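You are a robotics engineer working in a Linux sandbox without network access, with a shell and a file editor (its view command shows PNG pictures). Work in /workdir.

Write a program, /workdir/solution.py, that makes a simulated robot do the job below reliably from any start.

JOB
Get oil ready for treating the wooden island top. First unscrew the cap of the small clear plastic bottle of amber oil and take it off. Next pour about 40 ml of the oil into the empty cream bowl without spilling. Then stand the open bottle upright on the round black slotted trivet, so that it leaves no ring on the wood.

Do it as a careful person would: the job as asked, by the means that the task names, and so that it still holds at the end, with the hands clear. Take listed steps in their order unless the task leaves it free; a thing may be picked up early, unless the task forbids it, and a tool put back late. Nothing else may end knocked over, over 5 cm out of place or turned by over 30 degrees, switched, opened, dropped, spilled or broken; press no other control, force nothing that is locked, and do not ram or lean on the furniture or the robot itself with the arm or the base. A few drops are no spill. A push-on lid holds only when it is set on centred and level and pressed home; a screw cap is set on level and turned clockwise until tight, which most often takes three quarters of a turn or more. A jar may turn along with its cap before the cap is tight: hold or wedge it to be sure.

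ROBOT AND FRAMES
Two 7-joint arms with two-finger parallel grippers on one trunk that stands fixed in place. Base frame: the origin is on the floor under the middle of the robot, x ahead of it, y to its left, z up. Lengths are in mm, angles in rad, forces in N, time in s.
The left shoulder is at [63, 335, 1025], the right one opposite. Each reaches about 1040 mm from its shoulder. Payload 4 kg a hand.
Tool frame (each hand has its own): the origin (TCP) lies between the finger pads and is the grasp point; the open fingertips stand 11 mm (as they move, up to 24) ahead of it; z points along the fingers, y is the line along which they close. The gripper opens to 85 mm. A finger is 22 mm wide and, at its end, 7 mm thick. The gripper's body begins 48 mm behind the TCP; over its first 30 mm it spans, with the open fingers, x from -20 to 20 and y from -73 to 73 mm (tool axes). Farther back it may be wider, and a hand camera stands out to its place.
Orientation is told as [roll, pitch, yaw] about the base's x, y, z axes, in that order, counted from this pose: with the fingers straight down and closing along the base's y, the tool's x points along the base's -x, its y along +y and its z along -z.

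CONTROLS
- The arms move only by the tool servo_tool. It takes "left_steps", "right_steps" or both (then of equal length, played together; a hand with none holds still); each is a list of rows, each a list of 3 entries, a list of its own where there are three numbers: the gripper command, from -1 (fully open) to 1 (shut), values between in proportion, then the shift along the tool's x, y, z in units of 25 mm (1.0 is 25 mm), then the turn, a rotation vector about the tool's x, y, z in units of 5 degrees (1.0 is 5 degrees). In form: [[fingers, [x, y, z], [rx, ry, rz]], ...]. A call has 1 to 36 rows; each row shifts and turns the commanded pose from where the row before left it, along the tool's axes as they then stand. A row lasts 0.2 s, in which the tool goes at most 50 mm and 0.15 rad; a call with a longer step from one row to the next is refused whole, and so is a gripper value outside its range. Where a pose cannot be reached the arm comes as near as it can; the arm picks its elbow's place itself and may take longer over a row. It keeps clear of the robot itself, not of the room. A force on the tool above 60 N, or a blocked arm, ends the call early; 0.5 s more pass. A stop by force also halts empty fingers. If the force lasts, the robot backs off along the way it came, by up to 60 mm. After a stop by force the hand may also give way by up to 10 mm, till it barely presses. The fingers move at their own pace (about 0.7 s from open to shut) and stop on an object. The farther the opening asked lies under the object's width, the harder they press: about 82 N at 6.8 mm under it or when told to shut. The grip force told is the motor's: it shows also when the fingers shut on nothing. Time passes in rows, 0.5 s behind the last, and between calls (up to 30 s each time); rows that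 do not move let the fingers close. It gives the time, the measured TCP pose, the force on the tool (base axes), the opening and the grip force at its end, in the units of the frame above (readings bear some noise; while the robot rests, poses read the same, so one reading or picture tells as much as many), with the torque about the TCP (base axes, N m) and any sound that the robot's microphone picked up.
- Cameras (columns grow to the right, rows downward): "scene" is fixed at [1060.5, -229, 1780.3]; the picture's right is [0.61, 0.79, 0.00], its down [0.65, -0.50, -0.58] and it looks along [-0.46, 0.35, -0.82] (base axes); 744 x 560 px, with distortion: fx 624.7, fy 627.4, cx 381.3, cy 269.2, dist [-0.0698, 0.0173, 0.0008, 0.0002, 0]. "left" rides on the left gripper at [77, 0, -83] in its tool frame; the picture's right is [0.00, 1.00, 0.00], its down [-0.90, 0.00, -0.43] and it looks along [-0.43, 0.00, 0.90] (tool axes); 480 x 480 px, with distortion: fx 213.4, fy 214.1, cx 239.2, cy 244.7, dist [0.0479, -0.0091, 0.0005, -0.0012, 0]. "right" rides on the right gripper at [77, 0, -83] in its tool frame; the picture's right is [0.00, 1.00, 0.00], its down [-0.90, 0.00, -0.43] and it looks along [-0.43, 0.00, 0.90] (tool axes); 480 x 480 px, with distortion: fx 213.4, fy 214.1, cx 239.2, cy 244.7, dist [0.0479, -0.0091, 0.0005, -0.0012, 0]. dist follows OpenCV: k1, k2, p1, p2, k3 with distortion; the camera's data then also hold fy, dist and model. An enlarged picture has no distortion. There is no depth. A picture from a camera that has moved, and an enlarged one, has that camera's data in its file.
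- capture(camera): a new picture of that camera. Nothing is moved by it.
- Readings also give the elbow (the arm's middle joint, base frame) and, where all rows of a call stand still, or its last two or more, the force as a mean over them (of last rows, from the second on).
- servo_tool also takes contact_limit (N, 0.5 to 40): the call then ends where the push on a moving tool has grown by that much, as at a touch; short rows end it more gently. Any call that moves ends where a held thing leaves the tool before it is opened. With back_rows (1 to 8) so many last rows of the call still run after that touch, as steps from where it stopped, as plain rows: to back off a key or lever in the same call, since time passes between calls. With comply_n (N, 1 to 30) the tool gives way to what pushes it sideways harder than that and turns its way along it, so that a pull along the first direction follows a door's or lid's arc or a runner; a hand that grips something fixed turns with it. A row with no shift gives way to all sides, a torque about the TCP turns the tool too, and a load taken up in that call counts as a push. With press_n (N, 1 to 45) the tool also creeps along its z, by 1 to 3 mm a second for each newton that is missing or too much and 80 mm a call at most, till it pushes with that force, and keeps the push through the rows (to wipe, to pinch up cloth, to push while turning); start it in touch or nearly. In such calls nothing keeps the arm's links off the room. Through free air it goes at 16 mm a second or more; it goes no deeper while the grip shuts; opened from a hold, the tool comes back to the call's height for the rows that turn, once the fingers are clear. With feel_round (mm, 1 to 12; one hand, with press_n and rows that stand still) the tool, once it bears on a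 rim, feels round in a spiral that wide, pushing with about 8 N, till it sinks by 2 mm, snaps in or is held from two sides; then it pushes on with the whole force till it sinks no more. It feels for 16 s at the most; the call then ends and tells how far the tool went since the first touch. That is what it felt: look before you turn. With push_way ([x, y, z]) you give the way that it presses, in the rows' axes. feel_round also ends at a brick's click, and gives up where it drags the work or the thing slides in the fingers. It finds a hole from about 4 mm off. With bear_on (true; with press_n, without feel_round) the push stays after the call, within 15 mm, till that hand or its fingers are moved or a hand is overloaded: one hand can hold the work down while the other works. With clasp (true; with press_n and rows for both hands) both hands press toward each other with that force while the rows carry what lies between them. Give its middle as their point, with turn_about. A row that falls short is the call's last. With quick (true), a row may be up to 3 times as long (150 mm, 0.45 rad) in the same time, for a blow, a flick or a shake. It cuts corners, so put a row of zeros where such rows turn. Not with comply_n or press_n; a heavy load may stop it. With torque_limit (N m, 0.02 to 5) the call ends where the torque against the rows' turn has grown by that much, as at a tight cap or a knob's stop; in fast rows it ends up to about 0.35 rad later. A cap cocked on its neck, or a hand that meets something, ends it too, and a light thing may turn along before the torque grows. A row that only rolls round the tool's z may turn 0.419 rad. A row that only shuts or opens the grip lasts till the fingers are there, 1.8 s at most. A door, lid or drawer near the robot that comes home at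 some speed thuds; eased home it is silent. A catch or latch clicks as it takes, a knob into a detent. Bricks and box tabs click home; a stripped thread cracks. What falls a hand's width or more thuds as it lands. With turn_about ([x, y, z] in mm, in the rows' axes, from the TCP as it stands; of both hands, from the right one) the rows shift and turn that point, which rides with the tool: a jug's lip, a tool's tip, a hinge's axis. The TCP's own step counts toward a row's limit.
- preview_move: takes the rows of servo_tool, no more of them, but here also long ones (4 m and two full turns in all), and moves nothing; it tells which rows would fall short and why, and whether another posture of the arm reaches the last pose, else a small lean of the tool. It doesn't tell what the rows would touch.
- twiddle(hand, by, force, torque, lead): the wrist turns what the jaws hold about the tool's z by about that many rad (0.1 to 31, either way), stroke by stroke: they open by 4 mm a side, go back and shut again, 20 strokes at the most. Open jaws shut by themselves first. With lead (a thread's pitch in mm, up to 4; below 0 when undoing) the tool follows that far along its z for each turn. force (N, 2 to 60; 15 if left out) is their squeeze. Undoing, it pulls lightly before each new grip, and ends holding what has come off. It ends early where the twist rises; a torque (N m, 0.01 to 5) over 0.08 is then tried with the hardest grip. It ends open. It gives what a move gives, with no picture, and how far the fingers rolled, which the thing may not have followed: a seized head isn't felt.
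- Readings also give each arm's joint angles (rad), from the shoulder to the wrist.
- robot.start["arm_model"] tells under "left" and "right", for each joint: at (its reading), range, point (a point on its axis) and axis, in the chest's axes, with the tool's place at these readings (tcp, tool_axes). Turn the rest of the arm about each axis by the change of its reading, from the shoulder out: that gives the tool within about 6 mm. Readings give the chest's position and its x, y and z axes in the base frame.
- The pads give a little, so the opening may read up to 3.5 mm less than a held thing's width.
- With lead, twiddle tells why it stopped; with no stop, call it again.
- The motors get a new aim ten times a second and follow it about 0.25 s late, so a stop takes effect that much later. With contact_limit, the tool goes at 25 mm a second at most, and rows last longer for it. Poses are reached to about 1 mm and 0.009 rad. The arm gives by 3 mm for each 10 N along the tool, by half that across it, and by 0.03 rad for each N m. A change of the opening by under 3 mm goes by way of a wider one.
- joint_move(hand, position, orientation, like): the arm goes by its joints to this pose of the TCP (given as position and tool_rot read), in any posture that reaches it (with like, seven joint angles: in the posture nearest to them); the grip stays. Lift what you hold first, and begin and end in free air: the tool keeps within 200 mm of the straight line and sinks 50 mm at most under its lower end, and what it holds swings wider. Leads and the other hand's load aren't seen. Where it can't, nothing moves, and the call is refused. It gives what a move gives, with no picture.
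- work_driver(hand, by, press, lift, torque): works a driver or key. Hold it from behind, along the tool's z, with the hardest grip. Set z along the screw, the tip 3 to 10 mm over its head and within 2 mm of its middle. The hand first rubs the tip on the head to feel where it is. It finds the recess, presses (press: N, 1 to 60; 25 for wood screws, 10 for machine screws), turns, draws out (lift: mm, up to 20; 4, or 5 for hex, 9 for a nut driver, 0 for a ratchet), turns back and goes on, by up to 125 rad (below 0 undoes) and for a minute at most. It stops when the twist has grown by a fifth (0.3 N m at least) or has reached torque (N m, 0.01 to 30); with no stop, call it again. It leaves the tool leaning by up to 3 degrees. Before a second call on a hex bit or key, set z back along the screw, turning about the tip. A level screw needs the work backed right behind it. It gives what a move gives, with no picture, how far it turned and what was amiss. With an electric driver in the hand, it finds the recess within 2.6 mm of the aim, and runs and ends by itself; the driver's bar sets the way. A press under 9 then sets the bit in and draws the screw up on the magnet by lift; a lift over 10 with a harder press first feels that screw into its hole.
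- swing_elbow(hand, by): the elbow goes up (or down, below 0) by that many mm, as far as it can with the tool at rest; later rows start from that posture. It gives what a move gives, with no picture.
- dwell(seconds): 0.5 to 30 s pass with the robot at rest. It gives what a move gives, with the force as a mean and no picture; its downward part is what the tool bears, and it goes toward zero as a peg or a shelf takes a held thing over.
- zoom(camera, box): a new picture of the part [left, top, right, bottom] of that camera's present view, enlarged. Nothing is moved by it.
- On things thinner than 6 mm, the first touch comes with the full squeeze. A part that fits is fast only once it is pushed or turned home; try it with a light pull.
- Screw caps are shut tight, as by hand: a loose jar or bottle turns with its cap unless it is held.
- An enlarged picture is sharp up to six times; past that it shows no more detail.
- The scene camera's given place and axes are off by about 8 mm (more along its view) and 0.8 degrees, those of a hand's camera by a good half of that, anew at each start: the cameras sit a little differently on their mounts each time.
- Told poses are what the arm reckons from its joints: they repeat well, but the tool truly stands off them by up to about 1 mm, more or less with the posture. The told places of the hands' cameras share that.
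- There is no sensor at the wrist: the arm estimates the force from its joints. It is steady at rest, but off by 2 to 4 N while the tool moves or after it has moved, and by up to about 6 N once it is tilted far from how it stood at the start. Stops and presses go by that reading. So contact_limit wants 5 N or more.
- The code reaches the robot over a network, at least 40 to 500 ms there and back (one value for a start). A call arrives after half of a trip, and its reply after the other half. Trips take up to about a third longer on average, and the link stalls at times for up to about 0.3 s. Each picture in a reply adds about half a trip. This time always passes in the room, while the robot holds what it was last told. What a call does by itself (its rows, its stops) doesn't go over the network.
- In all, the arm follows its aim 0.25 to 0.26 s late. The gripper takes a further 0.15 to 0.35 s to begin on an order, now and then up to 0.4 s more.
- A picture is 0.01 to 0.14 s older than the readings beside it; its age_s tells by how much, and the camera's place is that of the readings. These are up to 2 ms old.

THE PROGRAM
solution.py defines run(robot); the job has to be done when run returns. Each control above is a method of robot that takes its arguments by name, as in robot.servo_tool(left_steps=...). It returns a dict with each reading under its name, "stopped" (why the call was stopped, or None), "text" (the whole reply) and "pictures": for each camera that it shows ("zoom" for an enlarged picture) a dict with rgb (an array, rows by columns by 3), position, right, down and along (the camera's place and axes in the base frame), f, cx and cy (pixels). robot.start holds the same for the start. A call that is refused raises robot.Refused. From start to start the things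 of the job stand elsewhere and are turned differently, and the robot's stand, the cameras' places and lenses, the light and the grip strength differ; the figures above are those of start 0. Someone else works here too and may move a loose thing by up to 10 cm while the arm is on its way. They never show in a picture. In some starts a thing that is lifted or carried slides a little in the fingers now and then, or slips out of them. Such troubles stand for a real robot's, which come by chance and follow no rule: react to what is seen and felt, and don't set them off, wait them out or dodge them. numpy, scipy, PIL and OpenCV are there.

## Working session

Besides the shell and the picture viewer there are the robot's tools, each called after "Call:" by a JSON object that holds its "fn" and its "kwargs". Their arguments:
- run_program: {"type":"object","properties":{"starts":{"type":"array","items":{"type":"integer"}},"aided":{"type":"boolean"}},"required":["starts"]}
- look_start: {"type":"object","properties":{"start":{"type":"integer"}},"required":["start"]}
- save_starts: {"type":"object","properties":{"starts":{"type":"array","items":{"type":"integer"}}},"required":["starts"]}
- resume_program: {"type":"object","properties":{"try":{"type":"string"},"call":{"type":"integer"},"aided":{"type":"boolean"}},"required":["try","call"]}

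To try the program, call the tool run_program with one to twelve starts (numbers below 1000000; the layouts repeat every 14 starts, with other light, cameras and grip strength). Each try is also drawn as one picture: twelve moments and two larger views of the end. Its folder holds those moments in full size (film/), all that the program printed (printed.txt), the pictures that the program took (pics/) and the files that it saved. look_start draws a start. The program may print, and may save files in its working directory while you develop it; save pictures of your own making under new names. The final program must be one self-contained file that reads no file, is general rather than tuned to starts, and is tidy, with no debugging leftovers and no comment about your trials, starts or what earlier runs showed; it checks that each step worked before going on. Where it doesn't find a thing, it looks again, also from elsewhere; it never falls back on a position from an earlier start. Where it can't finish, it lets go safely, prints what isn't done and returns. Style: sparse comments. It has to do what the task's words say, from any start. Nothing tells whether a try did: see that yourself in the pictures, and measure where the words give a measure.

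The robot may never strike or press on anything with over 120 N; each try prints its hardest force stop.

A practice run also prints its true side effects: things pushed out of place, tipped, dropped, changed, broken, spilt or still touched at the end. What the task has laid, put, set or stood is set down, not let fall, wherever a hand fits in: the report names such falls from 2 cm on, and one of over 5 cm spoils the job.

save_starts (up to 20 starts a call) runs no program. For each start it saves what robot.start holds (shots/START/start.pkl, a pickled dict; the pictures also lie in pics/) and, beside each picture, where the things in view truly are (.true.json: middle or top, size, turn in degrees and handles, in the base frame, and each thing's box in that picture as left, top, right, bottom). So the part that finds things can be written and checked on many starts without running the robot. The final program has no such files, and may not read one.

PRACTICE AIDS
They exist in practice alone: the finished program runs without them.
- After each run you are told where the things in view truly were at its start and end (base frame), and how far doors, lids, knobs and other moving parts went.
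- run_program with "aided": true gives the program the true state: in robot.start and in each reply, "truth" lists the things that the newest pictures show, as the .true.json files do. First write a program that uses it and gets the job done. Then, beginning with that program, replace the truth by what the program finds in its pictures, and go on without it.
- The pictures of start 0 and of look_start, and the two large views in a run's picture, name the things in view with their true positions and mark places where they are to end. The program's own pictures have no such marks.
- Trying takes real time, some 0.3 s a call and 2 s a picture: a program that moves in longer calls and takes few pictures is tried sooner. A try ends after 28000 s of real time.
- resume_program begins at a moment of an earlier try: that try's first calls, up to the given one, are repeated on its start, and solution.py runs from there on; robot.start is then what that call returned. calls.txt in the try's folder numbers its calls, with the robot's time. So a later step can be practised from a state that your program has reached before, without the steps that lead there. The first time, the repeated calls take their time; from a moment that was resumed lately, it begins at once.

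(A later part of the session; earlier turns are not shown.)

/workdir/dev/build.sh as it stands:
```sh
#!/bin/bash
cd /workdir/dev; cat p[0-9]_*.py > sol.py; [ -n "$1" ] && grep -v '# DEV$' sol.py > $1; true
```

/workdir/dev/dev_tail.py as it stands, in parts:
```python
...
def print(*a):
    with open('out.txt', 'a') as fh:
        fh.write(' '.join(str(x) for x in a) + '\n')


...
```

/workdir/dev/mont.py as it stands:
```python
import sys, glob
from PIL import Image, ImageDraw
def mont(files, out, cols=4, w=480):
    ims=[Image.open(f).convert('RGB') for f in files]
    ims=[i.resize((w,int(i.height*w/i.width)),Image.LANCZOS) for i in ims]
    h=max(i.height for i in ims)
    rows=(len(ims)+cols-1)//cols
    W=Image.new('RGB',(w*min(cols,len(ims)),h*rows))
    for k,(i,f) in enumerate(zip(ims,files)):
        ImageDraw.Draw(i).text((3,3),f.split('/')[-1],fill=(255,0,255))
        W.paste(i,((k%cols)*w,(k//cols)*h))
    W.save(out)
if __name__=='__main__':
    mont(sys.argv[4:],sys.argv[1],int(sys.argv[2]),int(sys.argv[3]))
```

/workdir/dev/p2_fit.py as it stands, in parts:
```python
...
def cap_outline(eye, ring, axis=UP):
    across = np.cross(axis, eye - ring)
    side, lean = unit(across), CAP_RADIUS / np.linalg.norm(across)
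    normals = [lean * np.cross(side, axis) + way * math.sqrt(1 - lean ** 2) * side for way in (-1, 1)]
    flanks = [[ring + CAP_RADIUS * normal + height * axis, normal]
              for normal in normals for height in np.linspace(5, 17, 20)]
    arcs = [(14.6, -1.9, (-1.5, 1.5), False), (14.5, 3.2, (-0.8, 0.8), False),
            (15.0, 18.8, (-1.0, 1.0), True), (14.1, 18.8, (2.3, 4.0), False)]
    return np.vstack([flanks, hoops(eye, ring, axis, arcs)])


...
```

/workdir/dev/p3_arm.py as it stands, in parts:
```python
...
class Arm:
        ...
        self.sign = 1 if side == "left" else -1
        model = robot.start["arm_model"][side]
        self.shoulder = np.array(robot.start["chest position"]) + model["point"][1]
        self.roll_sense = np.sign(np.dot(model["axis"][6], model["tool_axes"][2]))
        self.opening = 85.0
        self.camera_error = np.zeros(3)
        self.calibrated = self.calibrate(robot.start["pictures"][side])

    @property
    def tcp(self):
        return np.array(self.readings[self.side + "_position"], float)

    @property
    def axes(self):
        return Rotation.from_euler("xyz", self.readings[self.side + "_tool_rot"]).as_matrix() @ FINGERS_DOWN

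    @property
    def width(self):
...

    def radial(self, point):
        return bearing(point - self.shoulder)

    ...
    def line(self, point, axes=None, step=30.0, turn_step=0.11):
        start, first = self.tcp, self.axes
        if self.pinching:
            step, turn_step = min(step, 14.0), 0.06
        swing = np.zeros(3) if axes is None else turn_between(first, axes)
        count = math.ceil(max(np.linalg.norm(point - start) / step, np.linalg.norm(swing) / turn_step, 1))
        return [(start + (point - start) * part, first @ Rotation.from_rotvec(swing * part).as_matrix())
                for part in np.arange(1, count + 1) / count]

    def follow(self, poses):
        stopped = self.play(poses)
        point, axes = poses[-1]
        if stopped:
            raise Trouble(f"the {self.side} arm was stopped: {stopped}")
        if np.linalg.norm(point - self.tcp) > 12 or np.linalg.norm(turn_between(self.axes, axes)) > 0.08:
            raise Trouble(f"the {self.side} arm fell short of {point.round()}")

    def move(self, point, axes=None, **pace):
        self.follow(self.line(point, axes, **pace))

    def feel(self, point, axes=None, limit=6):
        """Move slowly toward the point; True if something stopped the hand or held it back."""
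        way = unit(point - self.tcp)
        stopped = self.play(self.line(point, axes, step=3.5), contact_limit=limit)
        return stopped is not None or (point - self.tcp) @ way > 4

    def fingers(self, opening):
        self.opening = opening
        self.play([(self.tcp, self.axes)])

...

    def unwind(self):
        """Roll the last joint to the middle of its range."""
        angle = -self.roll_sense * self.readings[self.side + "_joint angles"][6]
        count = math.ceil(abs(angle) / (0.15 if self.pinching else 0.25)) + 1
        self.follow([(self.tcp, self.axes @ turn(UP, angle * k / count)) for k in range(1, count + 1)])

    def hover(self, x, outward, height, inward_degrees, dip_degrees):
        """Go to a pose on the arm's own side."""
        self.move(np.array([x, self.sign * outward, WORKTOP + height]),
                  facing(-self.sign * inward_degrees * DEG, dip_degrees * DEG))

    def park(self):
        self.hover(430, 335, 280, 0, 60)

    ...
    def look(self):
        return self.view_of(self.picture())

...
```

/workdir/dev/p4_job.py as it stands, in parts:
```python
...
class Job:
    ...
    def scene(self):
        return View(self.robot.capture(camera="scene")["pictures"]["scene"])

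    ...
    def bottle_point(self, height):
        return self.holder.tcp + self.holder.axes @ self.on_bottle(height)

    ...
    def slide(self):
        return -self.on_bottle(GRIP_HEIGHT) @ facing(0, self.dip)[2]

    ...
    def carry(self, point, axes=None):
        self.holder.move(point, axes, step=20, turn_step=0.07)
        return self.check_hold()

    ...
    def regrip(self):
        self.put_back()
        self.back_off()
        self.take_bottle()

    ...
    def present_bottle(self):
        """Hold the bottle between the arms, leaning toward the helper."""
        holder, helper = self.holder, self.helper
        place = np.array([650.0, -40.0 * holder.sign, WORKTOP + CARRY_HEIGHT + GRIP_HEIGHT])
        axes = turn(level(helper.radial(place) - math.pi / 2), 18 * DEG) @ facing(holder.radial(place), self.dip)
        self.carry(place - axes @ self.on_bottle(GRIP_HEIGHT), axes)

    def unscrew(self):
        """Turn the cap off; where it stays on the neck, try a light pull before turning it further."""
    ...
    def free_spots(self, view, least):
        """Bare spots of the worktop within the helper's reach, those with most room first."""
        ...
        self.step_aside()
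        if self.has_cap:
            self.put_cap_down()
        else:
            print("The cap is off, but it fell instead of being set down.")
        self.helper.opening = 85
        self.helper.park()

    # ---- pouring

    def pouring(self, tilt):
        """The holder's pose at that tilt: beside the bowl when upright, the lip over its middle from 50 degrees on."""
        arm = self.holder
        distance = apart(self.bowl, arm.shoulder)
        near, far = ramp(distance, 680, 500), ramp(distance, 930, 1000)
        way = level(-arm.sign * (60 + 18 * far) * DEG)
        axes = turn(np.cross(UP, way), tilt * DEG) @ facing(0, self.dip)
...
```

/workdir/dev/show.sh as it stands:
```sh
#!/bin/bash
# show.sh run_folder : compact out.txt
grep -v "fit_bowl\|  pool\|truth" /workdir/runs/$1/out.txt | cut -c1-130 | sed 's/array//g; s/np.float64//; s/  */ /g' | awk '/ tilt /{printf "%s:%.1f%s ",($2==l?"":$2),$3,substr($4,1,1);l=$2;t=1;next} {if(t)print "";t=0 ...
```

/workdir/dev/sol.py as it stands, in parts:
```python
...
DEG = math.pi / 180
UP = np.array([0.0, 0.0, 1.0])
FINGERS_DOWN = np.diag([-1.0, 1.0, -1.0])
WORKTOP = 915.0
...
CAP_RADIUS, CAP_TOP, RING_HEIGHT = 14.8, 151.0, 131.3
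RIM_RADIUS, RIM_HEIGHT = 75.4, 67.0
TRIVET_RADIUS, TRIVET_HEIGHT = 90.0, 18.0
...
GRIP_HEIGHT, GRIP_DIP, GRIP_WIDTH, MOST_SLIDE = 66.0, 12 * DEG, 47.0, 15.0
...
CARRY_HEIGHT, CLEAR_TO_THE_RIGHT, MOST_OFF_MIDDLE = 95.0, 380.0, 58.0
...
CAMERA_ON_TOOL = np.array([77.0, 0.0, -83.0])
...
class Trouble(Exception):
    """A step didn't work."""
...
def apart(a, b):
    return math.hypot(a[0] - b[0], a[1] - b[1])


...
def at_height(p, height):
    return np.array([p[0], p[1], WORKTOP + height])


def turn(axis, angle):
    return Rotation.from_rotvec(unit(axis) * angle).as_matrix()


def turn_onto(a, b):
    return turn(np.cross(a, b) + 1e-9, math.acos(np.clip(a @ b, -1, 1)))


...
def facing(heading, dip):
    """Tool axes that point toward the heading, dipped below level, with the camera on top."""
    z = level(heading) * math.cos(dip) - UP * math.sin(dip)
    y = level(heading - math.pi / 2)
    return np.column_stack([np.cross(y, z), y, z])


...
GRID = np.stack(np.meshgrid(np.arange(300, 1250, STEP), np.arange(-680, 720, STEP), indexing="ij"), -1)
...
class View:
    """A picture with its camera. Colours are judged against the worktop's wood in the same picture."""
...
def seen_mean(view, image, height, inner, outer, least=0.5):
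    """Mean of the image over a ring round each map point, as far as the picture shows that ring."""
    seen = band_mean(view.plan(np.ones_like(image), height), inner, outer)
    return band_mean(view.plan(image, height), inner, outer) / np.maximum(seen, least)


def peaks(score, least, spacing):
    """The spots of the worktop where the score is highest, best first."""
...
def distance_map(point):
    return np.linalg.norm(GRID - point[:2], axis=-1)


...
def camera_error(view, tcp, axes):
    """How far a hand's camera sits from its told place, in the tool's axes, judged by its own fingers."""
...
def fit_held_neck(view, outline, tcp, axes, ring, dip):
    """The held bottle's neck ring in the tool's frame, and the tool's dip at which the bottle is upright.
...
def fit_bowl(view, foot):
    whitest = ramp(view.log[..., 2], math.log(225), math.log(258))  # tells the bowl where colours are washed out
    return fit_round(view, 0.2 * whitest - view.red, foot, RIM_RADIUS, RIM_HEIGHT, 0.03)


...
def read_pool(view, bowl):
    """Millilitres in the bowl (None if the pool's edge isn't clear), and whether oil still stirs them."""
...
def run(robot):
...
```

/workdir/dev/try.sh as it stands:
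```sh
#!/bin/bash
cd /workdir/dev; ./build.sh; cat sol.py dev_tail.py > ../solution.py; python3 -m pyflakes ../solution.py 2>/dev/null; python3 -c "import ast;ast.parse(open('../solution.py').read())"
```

```bash
cd /workdir/dev; cat > t_glare2.py <<'E'
import json,glob,sys,multiprocessing,io,contextlib
from PIL import Image
from sol import *
import final_c as old
np.set_printoptions(precision=2, suppress=True, linewidth=170)
B=[(792,242),(742,266),(758,234),(807,292),(930,343),(685,187),(853,378),(768,413),(793,387),(746,212),(692,314),(916,249),(792,234),(670,338)]
def load(p):
    d=json.load(open(p[:-4]+'.json')); d['rgb']=np.array(Image.open(p).convert('RGB')); return d
def last_pool(run):
    calls=[l.split() for l in open(run+'/calls.txt')]
    pics=sorted(glob.glob(run+'/pics/*.png'))[3:]
    shots=[i for i,c in enumerate(calls) if c[3] in('zoom','capture')]
    by=dict(zip(shots,pics))
    return [by[i+1] for i,c in enumerate(calls) if c[3]=='dwell' and i+1 in by and calls[i+1][3]=='zoom']
def one(run):
    pool=last_pool(run)
    if not pool: return None
    p=load(pool[-1]); v=View(p); b=at_height(B[int(run.split('start')[1])%14],0)
    with contextlib.redirect_stdout(io.StringIO()):
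        f,s=fit_bowl(v,b); f2,s2=old.fit_bowl(v,b)
        f,s=fit_bowl(v,f); f2,s2=old.fit_bowl(v,f2)
        a,b=read_pool(v,f),old.read_pool(v,f2)
    return run[14:],np.abs(f-f2).max(),s,s2,a[0] or -1,b[0] or -1
if __name__=='__main__':
    R=[r for r in multiprocessing.Pool().map(one,sorted(sum([glob.glob('/workdir/runs/%s_*'%r) for r in ('015','016','017','019','020','021','022','038','047')],[]))) if r]
    A=np.array([r[1:] for r in R]); print(len(A)); print(np.percentile(np.c_[A[:,:3],A[:,3]-A[:,4]],[0,5,50,95,100],axis=0).T)
    for r in R:
        if r[1]>0.7 or abs(r[4]-r[5])>0.4 or r[2]<0.6: print(r[0],np.array(r[1:]))
E
python3 t_glare2.py; ./try.sh
```

```text
103
[[  0.     0.     0.5    2.18  13.82]
 [  0.     0.49   0.9    1.     1.04]
 [  0.     0.39   0.81   0.93   0.97]
 [-20.81  -0.07   0.1    0.88   7.9 ]]
015_start16 [ 3.09  0.4   0.44 -1.   19.81]
015_start17 [ 1.14  1.    0.74 38.41 38.64]
015_start18 [ 1.11  0.91  0.89 40.77 40.39]
015_start19 [ 0.  0.  0. -1. -1.]
015_start20 [ 1.89  0.96  0.84 40.85 40.05]
015_start22 [ 1.13  0.97  0.8  40.61 40.18]
015_start26 [ 2.17  0.96  0.77 42.16 41.11]
016_start28 [ 1.96  0.96  0.87 40.36 39.48]
016_start31 [ 1.6   0.97  0.97 40.99 40.46]
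016_start33 [ 1.57  0.93  0.9  60.43 59.63]
016_start36 [ 0.98  0.96  0.89 39.37 38.97]
016_start47 [ 1.49  0.74  0.63 40.18 39.56]
017_start42 [ 0.87  0.99  0.76 37.64 37.24]
017_start45 [ 0.    0.5   0.5  39.91 39.91]
017_start53 [ 1.18  0.97  0.93 39.37 38.87]
019_start101 [ 1.29  1.    0.94 39.95 39.42]
019_start102 [ 0.97  0.96  0.86 37.18 37.13]
019_start104 [ 1.58  0.9   0.8  42.26 41.58]
019_start105 [ 0.    0.49  0.49 46.05 46.05]
019_start106 [ 1.05  0.99  0.83 41.28 40.87]
019_start110 [ 1.8   0.94  0.79 39.77 39.01]
020_start113 [ 0.97  0.96  0.94 38.39 37.96]
020_start114 [ 2.2   0.97  0.84 38.49 37.33]
020_start115 [ 0.77  0.97  0.76 38.38 37.82]
020_start116 [ 2.18  0.92  0.69 42.22 41.54]
020_start118 [ 2.18  0.94  0.77 41.47 40.62]
020_start130 [ 1.31  0.96  0.7  39.56 39.11]
020_start144 [13.82  0.97  0.39 37.44 29.54]
021_start122 [ 1.24  0.93  0.79 39.75 39.22]
021_start123 [ 0.73  0.97  0.83 42.9  42.51]
021_start129 [ 0.    0.37  0.37 -1.   -1.  ]
021_start131 [ 2.06  0.97  0.79 41.51 40.6 ]
021_start132 [ 1.4   0.94  0.8  41.72 41.17]
021_start135 [ 0.    0.36  0.36 -1.   -1.  ]
021_start149 [ 1.1   0.96  0.93 39.32 39.04]
022_start138 [ 2.44  0.5   0.59 43.92 40.84]
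022_start140 [ 1.71  1.    0.81 39.94 39.24]
022_start141 [ 1.05  0.99  0.77 39.43 39.05]
022_start142 [ 1.49  0.97  0.74 40.53 39.95]
022_start143 [ 1.36  0.97  0.9  40.44 39.77]
022_start145 [ 1.76  0.97  0.91 40.52 39.64]
022_start146 [ 1.64  0.91  0.9  42.42 41.78]
038_start150 [ 0.86  1.    0.73 41.74 41.33]
038_start153 [ 0.49  0.37  0.39 20.54 21.  ]
038_start157 [ 0.79  0.94  0.76 40.08 39.71]
038_start158 [ 1.53  0.99  0.69 39.69 39.82]
047_start160 [ 6.17  0.99  0.24 -1.   -1.  ]
047_start165 [ 1.84  0.94  0.91 39.18 38.46]
047_start169 [ 0.92  0.97  0.76 42.95 42.57]
```

Call:
{"fn": "run_program", "kwargs": {"starts": [160], "aided": true}}

```text
start 160: the program ran to its end; ended at 239 s after 116 calls; force stops 0; side effects: none; picture: runs/048_start160/film.png
truly, at the start (base frame, mm): block oil bottle middle [660.0, 202.0, 989.0], turned -129.0 degrees; prep bowl middle [853.0, 378.0, 949.0], turned 57.0 degrees; trivet top [674.0, -98.0, 933.0], turned 73.0 degrees; lid middle [660.0, 202.0, 1058.0], turned -129.0 degrees; trivet middle [674.0, -98.0, 924.0], turned 73.0 degrees
truly, at the end (base frame, mm): block oil bottle middle [672.0, -99.0, 1007.0], turned -111.0 degrees; prep bowl middle [853.0, 378.0, 949.0], turned 57.0 degrees; trivet top [675.0, -99.0, 933.0], turned 73.0 degrees; lid middle [618.0, 17.0, 923.0], turned 58.0 degrees; trivet middle [675.0, -99.0, 924.0], turned 73.0 degrees; wooden spoon middle [639.0, -380.0, 923.0], turned 92.0 degrees; turner middle [669.0, -602.0, 1063.0], turned 90.0 degrees; slotted spoon middle [648.0, -619.0, 1061.0], turned 97.0 degrees
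truly, parts that move: gadget drawer slides from 0 (shut) to 470 (open) mm: 0 at the start, 0 to 0 on the way, 0 at the end; kitchen scale tare button slides from 0 (shut) to 2 (open) mm: -0 at the start, -0 to -0 on the way, -0 at the end; cloth drawer slides from 0 (shut) to 470 (open) mm: 0 at the start, 0 to 0 on the way, 0 at the end
```

```bash
cd /workdir/dev; cp final_c.py ../solution.py; ./show.sh 048_start160 | tail -24; grep "  pool" ../runs/048_start160/out.txt | tr '\n' ';'; python3 - <<'E'
import sys; sys.argv=['x']
from t_glare2 import last_pool
from mont import mont
p=last_pool('/workdir/runs/048_start160'); print(len(p))
mont(p[-12:],'/tmp/m.png',4,330)
E
```

```text
 hold [ 59.2 0.6 -14.2] 11.7 ['0.79'] 51.5
 hold [ 59.9 0.4 -14. ] 12.0 ['0.90'] 51.5
 hold [ 57.3 0.4 -16.3] 16.4 ['0.92'] 51.5
78.05:0.0F 
 hold [ 57.4 0.4 -16.5] 16.7 ['0.90'] 51.5
80.56:0.0F 
 hold [ 57.8 0.7 -16.7] 16.7 ['0.80'] 51.5
82.40:0.0F 
 hold [ 57.4 0.3 -17. ] 16.2 ['0.71'] 51.5
84.82:8.9T :15.7F :17.1F :17.2F 
 hold [ 57.6 0.6 -16.5] 16.6 ['0.76'] 51.5
87.04:21.3T :33.9F :34.1F 
 hold [ 57.5 0.3 -17.2] 16.2 ['0.75'] 51.5
87.71:47.2T :40.0F :39.7F 
 POURED 39.74900518914609 ((39.952750427421805), np.False_)
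 hold [ 56.9 0. -16.5] 16.0 ['0.80'] 51.5
 found trivet [ 656. -116. 915.]
 fit_trivet [671.9 -98.1 913.8] 0.94
 hold [ 56.8 0.1 -17.5] 15.5 ['0.82'] 51.5
 fit_trivet [671.7 -98.4 913.6] 0.77
 down True [-0.5 -1. -0.1]
 fit_trivet [671.8 -98.2 914. ] 0.61
 standing [ 1.8 -1.5 -1.2] 0.90
Done: the cap is off, 40 ml are in the bowl and the bottle stands on the trivet.
   pool r 34.75 (34.75) share 1.00 tint 0.40;   pool r 36.95 (37.00) share 0.99 tint 0.18;   pool r 37.38 (37.25) share 1.00 tint 0.25;   pool r 37.41 (37.25) share 1.00 tint 0.27;   pool r 38.60 (38.75) share 1.00 tint 0.62;   pool r 41.86 (42.00) share 0.96 tint 0.33;   pool r 41.91 (42.00) share 0.97 tint 0.29;   pool r 44.83 (44.75) share 1.00 tint 0.67;   pool r 43.26 (43.25) share 0.97 tint 0.34;   pool r 43.21 (43.25) share 0.96 tint 0.27;   pool r 43.26 (43.50) share 0.94 tint 0.22;13
```

View /tmp/m.png

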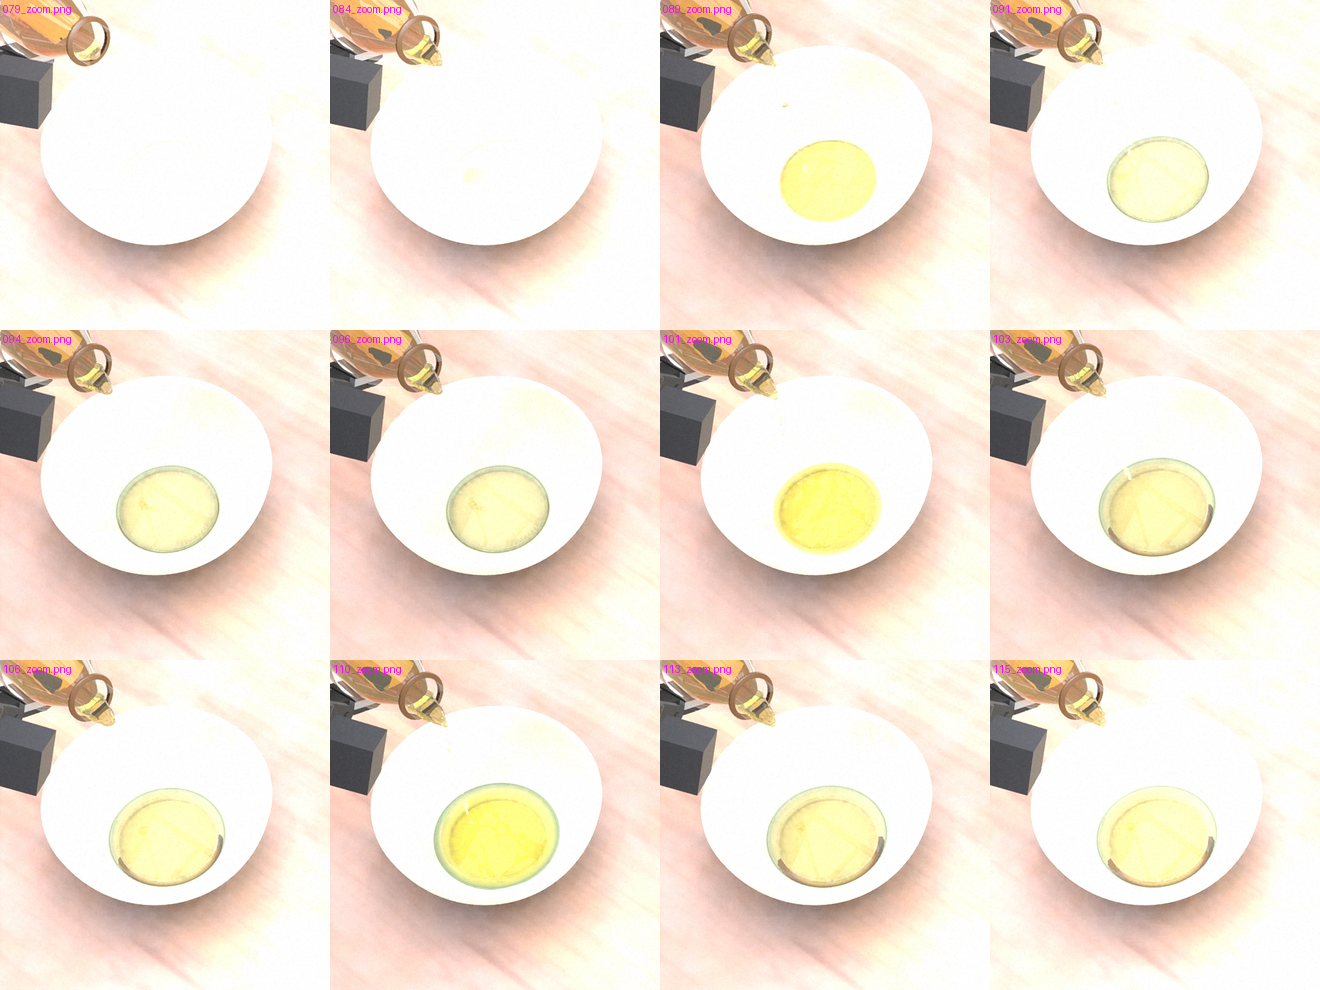

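```bash
cd /workdir/dev; cat > t_slide.py <<'E'
import json,glob,sys,multiprocessing
from PIL import Image
from sol import *
np.set_printoptions(precision=1, suppress=True, linewidth=170)
def load(p):
    d=json.load(open(p[:-4]+'.json')); d['rgb']=np.array(Image.open(p).convert('RGB')); return d
def one(a):
    run,side=a
    p0=load(run+'/pics/000_%s.png'%side); C=np.array([p0['right'],p0['down'],p0['along']])@FINGERS_DOWN
    err=camera_error(View(p0),np.array(p0['position'])-FINGERS_DOWN@CAMERA_ON_TOOL,FINGERS_DOWN)
    ring,dip=(RING_HEIGHT-GRIP_HEIGHT)*facing(0,GRIP_DIP)[2],GRIP_DIP; out=[]
    for f in sorted(glob.glob(run+'/pics/*zoom.png')):
        p=load(f)
        if not 300<p['f']<480: continue
        axes=np.array([p['right'],p['down'],p['along']]).T@C; tcp=np.array(p['position'])-axes@CAMERA_ON_TOOL
        r,d,s=max((fit_held_neck(View(p,axes@err),o,tcp,axes,ring,dip) for o in (cap_outline,ring_outline)),key=lambda t:t[2])
        if s>0.6: ring,dip=r,d; out.append('%s:%.0f/%.0f'%(f[-12:-9],r[0],d/DEG))
    return run[-12:],' '.join(out)
if __name__=='__main__':
    for r in multiprocessing.Pool().map(one,[('/workdir/runs/'+r,'left') for r in ('038_start151','047_start170','022_start142','047_start164','047_start166')]): print(*r)
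E
python3 t_slide.py; python3 mont.py /tmp/m.png 3 440 ../runs/047_start170/pics/0[34]?_right.png ../runs/047_start170/film/0[2345]*.png ../runs/047_start170/film/11*.png
```

```text
multiprocessing.pool.RemoteTraceback: 
"""
Traceback (most recent call last):
  File "/workdir/dev/t_slide.py", line 16, in one
    r,d,s=max((fit_held_neck(View(p,axes@err),o,tcp,axes,ring,dip) for o in (cap_outline,ring_outline)),key=lambda t:t[2])
          ~~~^^^^^^^^^^^^^^^^^^^^^^^^^^^^^^^^^^^^^^^^^^^^^^^^^^^^^^^^^^^^^^^^^^^^^^^^^^^^^^^^^^^^^^^^^^^^^^^^^^^^^^^^^^^^^
  File "/workdir/dev/t_slide.py", line 16, in <genexpr>
    r,d,s=max((fit_held_neck(View(p,axes@err),o,tcp,axes,ring,dip) for o in (cap_outline,ring_outline)),key=lambda t:t[2])
               ~~~~~~~~~~~~~^^^^^^^^^^^^^^^^^^^^^^^^^^^^^^^^^^^^^^
  File "/workdir/dev/sol.py", line 395, in fit_held_neck
    fits = [fit_outline(view, tone, model, guess, [2, 2, 2, 1.5 * DEG], 1.5, 0.1) for guess in guesses]
            ~~~~~~~~~~~^^^^^^^^^^^^^^^^^^^^^^^^^^^^^^^^^^^^^^^^^^^^^^^^^^^^^^^^^^
  File "/workdir/dev/sol.py", line 330, in fit_outline
    outline = model(numbers)
  File "/workdir/dev/sol.py", line 387, in model
    return outline(view.eye, tcp + axes @ placed(n)[0], axes @ placed(n)[1])
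  File "/workdir/dev/sol.py", line 275, in cap_outline
    normals = [lean * np.cross(side, axis) + way * math.sqrt(1 - lean ** 2) * side for way in (-1, 1)]
                                                   ~~~~~~~~~^^^^^^^^^^^^^^^
ValueError: math domain error
"""

The above exception was the direct cause of the following exception:

Traceback (most recent call last):
  File "/workdir/dev/t_slide.py", line 20, in <module>
    for r in multiprocessing.Pool().map(one,[('/workdir/runs/'+r,'left') for r in ('038_start151','047_start170','022_start142','047_start164','047_start166')]): print(*r)
             ~~~~~~~~~~~~~~~~~~~~~~~~~~^^^^^^^^^^^^^^^^^^^^^^^^^^^^^^^^^^^^^^^^^^^^^^^^^^^^^^^^^^^^^^^^^^^^^^^^^^^^^^^^^^^^^^^^^^^^^^^^^^^^^^^^^^^^^^^^^^^^^^^^^
ValueError: math domain error
```

View /tmp/m.png

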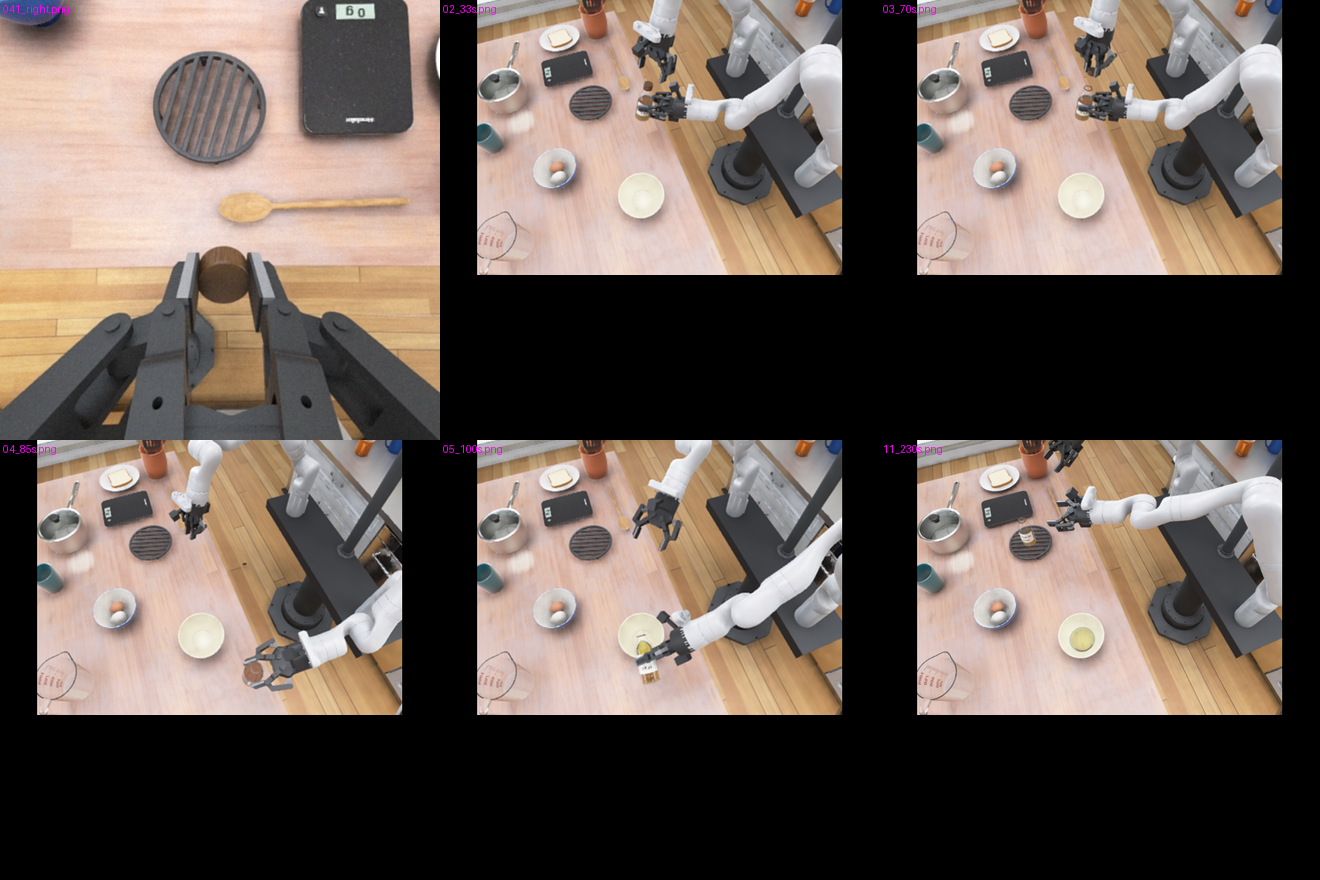

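```bash
cd /workdir/dev; sed -i 's/side, lean = unit(across), CAP_RADIUS \/ np.linalg.norm(across)/side, lean = unit(across), min(CAP_RADIUS \/ np.linalg.norm(across), 1)/' p2_fit.py; ./build.sh; python3 t_slide.py; grep -h -B2 "left the tool" ../runs/034_start13/log.txt ../runs/037_start48/log.txt | grep right | cut -c1-260 | sed 's/q=\[[^]]*\]//'; cat > ../solution.py <<'E'
import numpy as np
def show(r):
    print({k: r[k] for k in ('time','right_position','right_tool_rot','right_width','right_force','right_grip_force','stopped')})
def run(robot):
    show(robot.start); print([l for l in robot.start['text'].split('\n') if ':' not in l[:22] or 'sound' in l])
    for c in ('right','scene'):
        r = robot.capture(camera=c); print([(o['name'], o.get('top', o.get('centre')), o.get('tilt')) for o in r.get('truth') or [] if o['name'] in ('lid',)])
E
```

```text
038_start151 021:63/11 023:62/10 025:62/9 028:61/9 030:61/9 037:62/12 043:61/12 051:61/12 060:61/12 063:54/16 067:54/16 072:54/16 077:54/16 089:54/16 110:54/15 115:52/16
047_start170 017:63/12 019:63/12 021:63/12 024:63/12 026:63/13 033:63/13 039:63/12 045:63/12 053:63/12 056:63/13 060:63/13 065:63/13 070:63/13 080:63/13 097:63/13 107:63/13 121:60/17 127:60/17
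022_start142 017:64/13 019:64/13 021:64/13 024:64/13 026:64/13 033:63/13 039:63/13 045:63/12 054:63/12 057:63/13 061:63/13 066:63/13 071:63/13 083:63/13 095:63/13 115:52/22 121:53/21
047_start164 017:63/12 021:63/13 040:64/13 045:63/13 047:63/13 050:57/13 056:57/13 062:57/13 080:57/13 083:57/13 087:57/13 092:57/13 097:57/13 114:57/13 126:57/13 147:50/18 152:47/18
047_start166 017:63/12 019:63/13 022:63/13 041:62/12 043:63/13 045:63/13 064:63/13 067:63/13 069:63/13 071:63/13 074:63/13 081:63/13 087:63/12 104:63/12 107:54/17 111:53/18 116:53/19 121:53/19 130:53/19 147:53/19 156:53/19 170:47/20 175:46/20
86 capture {'camera': 'right'} [('block oil bottle', [584.0, 524.0, 1090.0], 0), ('lid', [607.0, -250.0, 1119.0], 30)]
87 servo_tool t=182.6 right [640.1, -48.1, 1050.9]  F=[0.2, -1.0, 0.8] w=28.8 None | []
88 servo_tool t=185.0 right [639.1, -47.9, 959.4]  F=[-0.5, -1.5, -0.5] w=25.2 stopped in row 5 (right hand): the held thing left the tool; the commanded pose is now the measured one | []
115 servo_tool t=220.5 right [719.7, -284.3, 1049.9]  F=[1.0, -1.4, -0.1] w=29.2 None | []
116 servo_tool t=221.8 right [687.5, -360.1, 1050.3]  F=[2.3, -0.2, 1.7] w=25.2 None | []
117 servo_tool t=222.8 right [688.0, -360.0, 1039.0]  F=[-0.3, 0.9, -2.9] w=25.2 stopped in row 2 (right hand): the held thing left the tool; the commanded pose is now the measured one | []
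```

Call:
{"fn": "resume_program", "kwargs": {"try": "047_start170", "call": 34, "aided": true}}

```text
start 170: the program ran to its end; ended at 84 s after 2 calls; force stops 0; side effects: block oil is still touched; picture: runs/049_start170/film.png
truly, at the start (base frame, mm): block oil bottle middle [865.0, -81.0, 989.0], turned 175.0 degrees; prep bowl middle [758.0, 234.0, 949.0], turned 123.0 degrees; trivet top [836.0, -236.0, 933.0], turned -16.0 degrees
truly, at the end (base frame, mm): block oil bottle middle [662.0, 417.0, 1091.0], turned -162.0 degrees; prep bowl middle [758.0, 234.0, 949.0], turned 123.0 degrees; trivet top [836.0, -236.0, 933.0], turned -16.0 degrees; trivet middle [836.0, -236.0, 924.0], turned -16.0 degrees; wooden spoon middle [680.0, -399.0, 923.0], turned 92.0 degrees; egg middle [1014.0, 22.0, 943.0], turned -132.0 degrees; gadget drawer middle [806.0, 96.0, 769.0], slid to 0.0 (shut 0.0, open 470.0); egg bowl middle [1010.0, 41.0, 949.0], turned 0.0 degrees; egg middle [1014.0, 65.0, 944.0], turned -160.0 degrees; kitchen scale middle [900.0, -469.0, 924.0], turned 90.0 degrees; kitchen scale tare button middle [986.0, -414.0, 934.0], slid to -0.0 (shut 0.0, open 2.0)
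truly, parts that move: gadget drawer slides from 0 (shut) to 470 (open) mm: 0 at the start, 0 to 0 on the way, 0 at the end; kitchen scale tare button slides from 0 (shut) to 2 (open) mm: -0 at the start, -0 to -0 on the way, -0 at the end
{'time': 84.1, 'right_position': [678.7, -124.9, 1055.5], 'right_tool_rot': [0.0, 0.284, -2.826], 'right_width': 25.9, 'right_force': [0.2, 1.0, -0.7], 'right_grip_force': 0.0, 'stopped': 'stopped in row 13 (right hand): the held thing left the tool; the commanded pose is now the measured one'}
["right joints allow a turn about the tool's z of: [3.316, -3.491]", 'stopped in row 13 (right hand): the held thing left the tool; the commanded pose is now the measured one']
[('lid', [523.0, -127.0, 667.0], 90)]
[]
```

```bash
cd /workdir/dev; cp final_c.py ../solution.py; grep -h " twiddle " ../runs/02[01]*/log.txt ../runs/048*/log.txt ../runs/045*/log.txt| sed 's/.*\(left\|right\) \[.*q=\[\([^]]*\)\].*/\1 \2/' | awk '{print $1,$NF}' | sort | tr '\n' ';'; python3 -c "
import pickle; s=pickle.load(open('/workdir/shots/0/start.pkl','rb')); print(s['arm_model']['right']['range'])"; cat kin.py
```

```text
left -0.166;left -2.724;left -2.738;left -2.803;right 2.608;right 2.62;right 2.625;right 2.66;right 2.663;right 2.67;right 2.674;right 2.677;right 2.686;right 2.695;right 2.71;right 2.716;right 2.717;right 2.719;right 2.723;right 2.724;right 2.728;right 2.728;right 2.73;right 2.735;right 2.745;right 2.749;right 2.826;[[-3.05433, 3.05433], [-2.19911, 2.19911], [-3.05433, 3.05433], [0.03491, 2.53073], [-3.05433, 3.05433], [-2.04204, 2.04204], [-3.05433, 3.05433]]
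"""Kinematic dry run of the job with perfect vision."""
import sys, pickle, math, numpy as np, types, io, contextlib, warnings
import base, sol
from sol import *
warnings.simplefilter('ignore')
np.set_printoptions(precision=1, suppress=True, linewidth=200)
START = pickle.load(open('/workdir/shots/0/start.pkl', 'rb'))
LAY = [(705,40,792,242,817,-116),(791,75,742,266,829,-95),(865,-81,758,234,836,-236),(653,59,807,292,864,-102),(752,-106,930,343,945,-219),(758,-54,685,187,940,-305),(660,202,853,378,674,-98),(792,56,768,413,771,-254),(661,11,793,387,821,-220),(500,-2,746,212,661,-223),(682,154,692,314,740,-76),(634,-63,916,249,789,-28),(693,-14,792,234,778,-250),(834,206,670,338,780,-33)]

class Fake:
    class Refused(Exception): pass
    def __init__(self):
        self.start = START
        self.ch = {s: base.Chain(START['arm_model'][s], np.array(START['chest position']), START['chest axes']) for s in ('left', 'right')}
        self.q = {s: np.array(START[s + '_joint angles'], float) for s in self.ch}
        self.w = {s: 85.0 for s in self.ch}
        self.log = {s: [] for s in self.ch}
        self.trace = []
    def reply(self, stopped=None):
        r = {'stopped': stopped, 'time': 0, 'strokes': 3}
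        for s in self.ch:
            p, R, _, _ = self.ch[s].forward(self.q[s])
            r[s + '_position'] = p; r[s + '_tool_rot'] = base.to_rpy(R); r[s + '_joint angles'] = self.q[s].copy(); r[s + '_width'] = self.w[s]
        return r
    def ik(self, s, p, R):
        c, q = self.ch[s], self.q[s]
        for it in range(12):
            tp, tr, pts, axs = c.forward(q)
            e = np.r_[(p - tp) / 300, base.rotvec(R @ tr.T)]
            if np.abs(e).max() < 5e-4 and it: break
            j = np.vstack([np.cross(axs, tp - pts).T / 300, axs.T])
            dq = j.T @ np.linalg.solve(j @ j.T + 1e-3 * np.eye(6), e)
            if it == 0:
                n = np.linalg.svd(j)[2][-1]
                dq = dq - np.clip(0.04 * (n @ (q * [1, 0, 1, 0, .3, 0, .3])), -0.04, 0.04) * n
            q = np.clip(q + dq * min(1, 0.2 / np.abs(dq).max()), c.lo, c.hi)
        self.q[s] = q
        self.log[s].append(q)
    def servo_tool(self, left_steps=None, right_steps=None, contact_limit=None):
        s = 'left' if left_steps else 'right'
        p, R, _, _ = self.ch[s].forward(self.q[s])
        stopped = None
        for g, d, r in left_steps or right_steps:
            if np.linalg.norm(d) > 2 or np.linalg.norm(r) * 5 * DEG > (0.419 if np.hypot(r[0], r[1]) < 1e-3 else 0.15): raise self.Refused('long row')
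            p = p + R @ np.array(d) * 25; R = R @ Rotation.from_rotvec(np.array(r) * 5 * DEG).as_matrix()
            self.ik(s, p, R)
            o = (1 - g) * 42.5
            self.w[s] = 53.0 if abs(o - 47) < 0.1 else 29.5 if o < 30 else 24.5 if abs(o - 18) < .1 else o
            if contact_limit and (R @ np.array(d))[2] < 0:
                j = self.job
                if s == j.holder.side and j.ring is not None and (p + R @ j.on_bottle(0))[2] < WORKTOP + (18 if apart(p, j.trivet) < 90 else 0): stopped = 'touch'; break
                if s == j.helper.side and p[2] < WORKTOP + 24: stopped = 'touch'; break
        self.trace.append((s, p.round(), self.q[s].round(2)))
        return self.reply(stopped)
    def twiddle(self, hand, **k):
        self.q[hand][6] = 2.7; self.w[hand] = 29.5; self.job.off = True
        return self.reply('off')
    def dwell(self, seconds): return self.reply()

Arm.calibrate = lambda self, pic: (setattr(self, 'whole_view', None), True)[1]
Arm.look = lambda self: None
Arm.look_closely = lambda self, p, r: None
class _V:
    def wood(self): return None
sol.View = lambda *a: None
sol.find_any_bowls = lambda v: []
sol.seen_mean = lambda *a, **k: 1.0 * (GRID[..., 0] > 610) * (1 + 1e-5 * GRID[..., 0])
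sol.fit_neck = lambda v, o, spot, r: (spot, 1.0)

class Dry(Job):
    off = False
    def search(self, finder, name, view, arms): return self.truth[name].copy()
    def note_bowl(self, view): pass
    def check_hold(self, *o):
        if self.off: self.neck = ring_outline
        return True
    def sight_neck(self, reach): return True
    def sight(self, fitter, place): return None, place
    def settled_pool(self): return max(self.tilt() - 81, 0) * 8.5
    def free_spots(self, view, least): return Job.free_spots(self, _V(), least)
sol.read_pool = lambda *a: None

def dry(lay):
    robot = Fake(); job = Dry(robot); robot.job = job
    job.truth = {n: at_height(lay[2 * i:2 * i + 2], 0) for i, n in enumerate(('bottle', 'cream bowl', 'trivet'))}
    msg = ''
    with contextlib.redirect_stdout(io.StringIO()):
        try:
            for step in (job.survey, job.take_bottle, job.open_bottle, job.pour, job.stand_on_trivet):
                step()
        except (Trouble, Fake.Refused) as t:
            msg = step.__name__ + ': ' + str(t)
    return robot, job, msg

def summary(robot, job):
    out = []
    for a in (job.holder, job.helper):
        q = np.array(robot.log[a.side])[14:]
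        out.append('%s %s q2>%.1f q4 %.1f-%.1f q6 %.1f' % (a.side[0], abs(q)[:, [0, 2, 4, 6]].max(0), q[:, 1].min(), q[:, 3].min(), q[:, 3].max(), abs(q[:, 5]).max()))
    return ' | '.join(out)

def one(k):
    rng = np.random.default_rng(k)
    a, b, c = rng.integers(0, 14, 3)
    while True:
        lay = np.r_[LAY[a][:2], LAY[b][2:4], LAY[c][4:]] + rng.normal(0, 35, 6)
        if apart(lay[:2], lay[2:4]) > 150 and apart(lay[:2], lay[4:]) > 140: break
        a, b, c = rng.integers(0, 14, 3)
    robot, job, msg = dry(lay)
    q = np.array(robot.log[job.holder.side])[14:]
    return k, lay.round(), msg, summary(robot, job), abs(q)[:, [0, 2, 4, 6]].max()

if __name__ == '__main__':
    if len(sys.argv) == 1:
        for i, lay in enumerate(LAY):
            robot, job, msg = dry(np.array(lay, float))
            print(i, summary(robot, job), msg)
    else:
        res = multiprocessing.Pool().map(one, range(int(sys.argv[1])))
        bad = [r for r in res if r[2] or r[4] > 2.5]
        print(len([r for r in res if r[2]]), 'failed of', len(res))
        for r in bad[:25]: print(r[0], r[1], r[2], r[3][:50])
```

```bash
cd /workdir/dev; cp p3_arm.py p3_arm.bak_c; cp p4_job.py p4_job.bak_c; python3 - <<'E'
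s=open('p3_arm.py').read()
a=s.index("    @property\n    def pinching"); b=s.index("    def radial(")
s=s[:a]+s[b:]
s=s.replace('''        if self.pinching:
            step, turn_step = min(step, 14.0), 0.06
''','')
a=s.index("    def unwind("); b=s.index("    def hover(")
s=s[:a]+'''    def unwind(self, leeway=0.0):
        """Roll the last joint till it is within the leeway of the middle of its range."""
        joint = self.readings[self.side + "_joint angles"][6]
        if abs(joint) > leeway:
            angle = self.roll_sense * (math.copysign(leeway, joint) - joint)
            count = math.ceil(abs(angle) / 0.25) + 1
            self.follow([(self.tcp, self.axes @ turn(UP, angle * k / count)) for k in range(1, count + 1)])

'''+s[b:]
s=s.replace('''        """Go to a pose on the arm's own side."""
''','''        """Go to a pose on the arm's own side."""
        self.unwind(1.5)
''')
open('p3_arm.py','w').write(s)

s=open('p4_job.py').read()
s=s.replace('''                self.neck = ring_outline
            helper.unwind()
            if self.neck is ring_outline:
                helper.hover(600, 250, 215, 0, 60)
                return
        raise''','''                self.neck = ring_outline
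                return
            helper.unwind()
        raise''')
a=s.index("    def free_spots("); b=s.index("    # ---- pouring")
s=s[:a]+'''    def free_spots(self, view, least=0.93):
        """Bare spots of the worktop for the cap, the nearest first."""
        wood, reach = view.wood(), distance_map(self.helper.shoulder)
        bare = np.minimum(seen_mean(view, wood, 0, 0, 48, 1), seen_mean(view, wood, RIM_HEIGHT, 0, 40, 1))
        allowed = ((reach > 450) & (reach < 660) & (GRID[..., 1] > -CLEAR_TO_THE_RIGHT)
                   & (distance_map(self.bottle) > 70) & (distance_map(self.bowl) > 180)
                   & (distance_map(self.trivet) > TRIVET_RADIUS + 30))
        for part in (0.5, 0.75, 1.0):
            allowed &= distance_map(self.holder.shoulder + part * (self.aside()[0] - self.holder.shoulder)) > 230
        roomiest = peaks(allowed * (bare + 0.1 * seen_mean(view, wood, 0, 50, 110)), least, 80)[:2]
        return sorted(roomiest, key=lambda spot: apart(spot, self.bottle_point(CAP_TOP)))

    def look_down(self, outward=250):
        self.helper.hover(600, outward, 215, 0, 60)
        return self.helper.look()

    def further_spots(self):
        """Spots for the cap, from ever new views and with ever less room round them."""
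        for least in (0.93, 0.8):
            for outward in (120, 250, 340):
                yield from self.free_spots(self.look_down(outward), least)
            self.helper.park()
            yield from self.free_spots(self.scene(), least)

    def put_cap_down(self, spots=()):
        arm = self.helper
        arm.unwind(2.3)
        for spot in itertools.chain(spots, self.further_spots()):
            axes, leaning = (turn_onto(arm.axes[:, 2], facing(arm.radial(spot), dip * DEG)[:, 2]) @ arm.axes
                             for dip in (90, 75))
            arm.move(spot + 135 * UP, leaning, step=22)
            arm.move(spot + 45 * UP, axes, step=20)
            touched = arm.feel(spot + 16 * UP, axes)
            if touched and arm.tcp[2] > WORKTOP + 33:
                touched = arm.feel(spot + 16 * UP, axes)
            print('  cap spot', spot, touched, arm.tcp)  # DEV
            if touched and arm.tcp[2] <= WORKTOP + 33:
                arm.fingers(55)
                self.has_cap = False
            arm.move(spot + 45 * UP, axes)
            arm.move(spot + 135 * UP, leaning)
            if not self.has_cap:
                return
        raise Trouble("there is no free spot for the cap")

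    def aside(self):
        """The holder's pose while it leaves room for the cap to be set down."""
        (x, y, z), axes = self.pouring(0)
        return np.array([x, self.holder.sign * max(self.holder.sign * y, 280), z]), axes

    def open_bottle(self):
        spots = []
        if self.neck is cap_outline:
            self.present_bottle()
            if self.slide() > MOST_SLIDE:
                self.regrip()
                self.present_bottle()
            spots = self.free_spots(self.look_down())
            self.unscrew()
        self.carry(*self.aside())
        if self.has_cap:
            self.put_cap_down(spots)
        else:
            print("The cap is off, but it fell instead of being set down.")
        self.helper.opening = 85
        self.helper.park()

'''+s[b:]
open('p4_job.py','w').write(s)
s=open('kin.py').read()
s=s.replace("self.q[hand][6] = 2.7;","self.q[hand][6] = 2.75 if hand == 'right' else -2.75;")
s=s.replace("def free_spots(self, view, least): return","def free_spots(self, view, least=0.93): return")
open('kin.py','w').write(s)
E
./build.sh; python3 kin.py; timeout 550 python3 kin.py 200 | head -12
```

```text
0 l [0.8 0.4 1.1 0.5] q2>-0.1 q4 1.3-2.4 q6 1.5 | r [0.6 0.3 0.6 2.8] q2>-0.3 q4 0.6-1.7 q6 1.7 
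1 l [0.5 0.4 1.  0.7] q2>-0.0 q4 1.3-2.3 q6 1.5 | r [0.6 0.3 0.5 2.8] q2>-0.3 q4 0.6-1.7 q6 1.7 
2 l [0.6 0.2 1.  0.7] q2>0.1 q4 0.9-2.3 q6 1.5 | r [0.6 0.3 0.7 2.8] q2>-0.3 q4 0.6-1.7 q6 1.7 
3 l [0.8 0.4 1.3 0.9] q2>-0.1 q4 1.2-2.4 q6 1.5 | r [0.6 0.3 0.6 2.8] q2>-0.3 q4 0.6-1.7 q6 1.7 
4 l [0.6 0.6 0.9 1.1] q2>0.0 q4 0.4-2.1 q6 1.5 | r [0.6 0.3 0.7 2.8] q2>-0.3 q4 0.6-1.7 q6 1.7 
5 r [0.6 0.4 1.2 0.8] q2>-0.0 q4 1.3-2.2 q6 1.3 | l [0.4 0.3 0.2 2.8] q2>-0.3 q4 0.6-2.1 q6 1.7 
6 l [0.6 0.4 1.5 0.9] q2>-0.1 q4 1.4-2.4 q6 1.5 | r [0.6 0.3 0.3 2.8] q2>-0.3 q4 0.6-2.0 q6 1.7 
7 l [0.6 0.3 1.2 0.6] q2>-0.0 q4 1.1-2.4 q6 1.5 | r [0.6 0.4 0.6 2.8] q2>-0.3 q4 0.6-1.9 q6 1.7 
8 l [0.9 0.4 1.3 0.8] q2>-0.1 q4 1.0-2.4 q6 1.5 | r [0.6 0.4 0.7 2.8] q2>-0.3 q4 0.6-1.7 q6 1.7 
9 l [1.  0.5 1.7 0.9] q2>-0.1 q4 1.4-2.4 q6 1.5 | r [0.6 0.3 0.1 2.8] q2>-0.4 q4 0.6-2.1 q6 1.7 
10 l [1.1 0.4 1.4 0.8] q2>-0.1 q4 1.4-2.4 q6 1.5 | r [0.6 0.4 0.3 2.8] q2>-0.3 q4 0.6-1.9 q6 1.7 
11 l [1.  0.6 1.  1. ] q2>-0.1 q4 1.1-2.4 q6 1.5 | r [0.6 0.2 0.4 2.8] q2>-0.3 q4 0.6-1.7 q6 1.7 
12 l [0.7 0.3 1.1 0.6] q2>-0.1 q4 1.1-2.3 q6 1.5 | r [0.6 0.4 0.6 2.8] q2>-0.3 q4 0.6-1.9 q6 1.7 
13 l [0.7 0.5 1.4 1. ] q2>-0.0 q4 1.4-2.4 q6 1.5 | r [0.6 0.4 0.4 2.8] q2>-0.3 q4 0.6-1.8 q6 1.7 
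0 failed of 200
57 [ 687.  174.  887.  267.  971. -257.]  r [0.6 0.8 3.  2.8] q2>-0.3 q4 0.6-2.1 q6 1.7 | l 
60 [ 893. -125.  885.  381.  981. -244.]  r [0.6 0.3 0.3 2.8] q2>-0.3 q4 0.6-1.9 q6 1.7 | l 
104 [ 478.   -2.  916.  251. 1021. -229.]  r [0.6 0.2 1.8 2.8] q2>-0.3 q4 0.6-2.3 q6 1.7 | l 
121 [ 662.   21.  844.  408.  974. -314.]  r [0.6 0.4 0.5 2.8] q2>-0.3 q4 0.6-2.4 q6 1.7 | l 
130 [ 656.  161.  855.  428.  944. -300.]  r [0.6 0.9 0.6 2.8] q2>-0.3 q4 0.6-2.2 q6 1.7 | l 
177 [ 460.   -6.  884.  371.  957. -274.]  r [0.6 0.3 1.8 2.8] q2>-0.3 q4 0.6-2.3 q6 1.7 | l 
179 [ 877.  199.  856.  427.  960. -279.]  r [0.9 0.5 0.8 2.8] q2>-0.3 q4 0.6-1.9 q6 1.7 | l 
```

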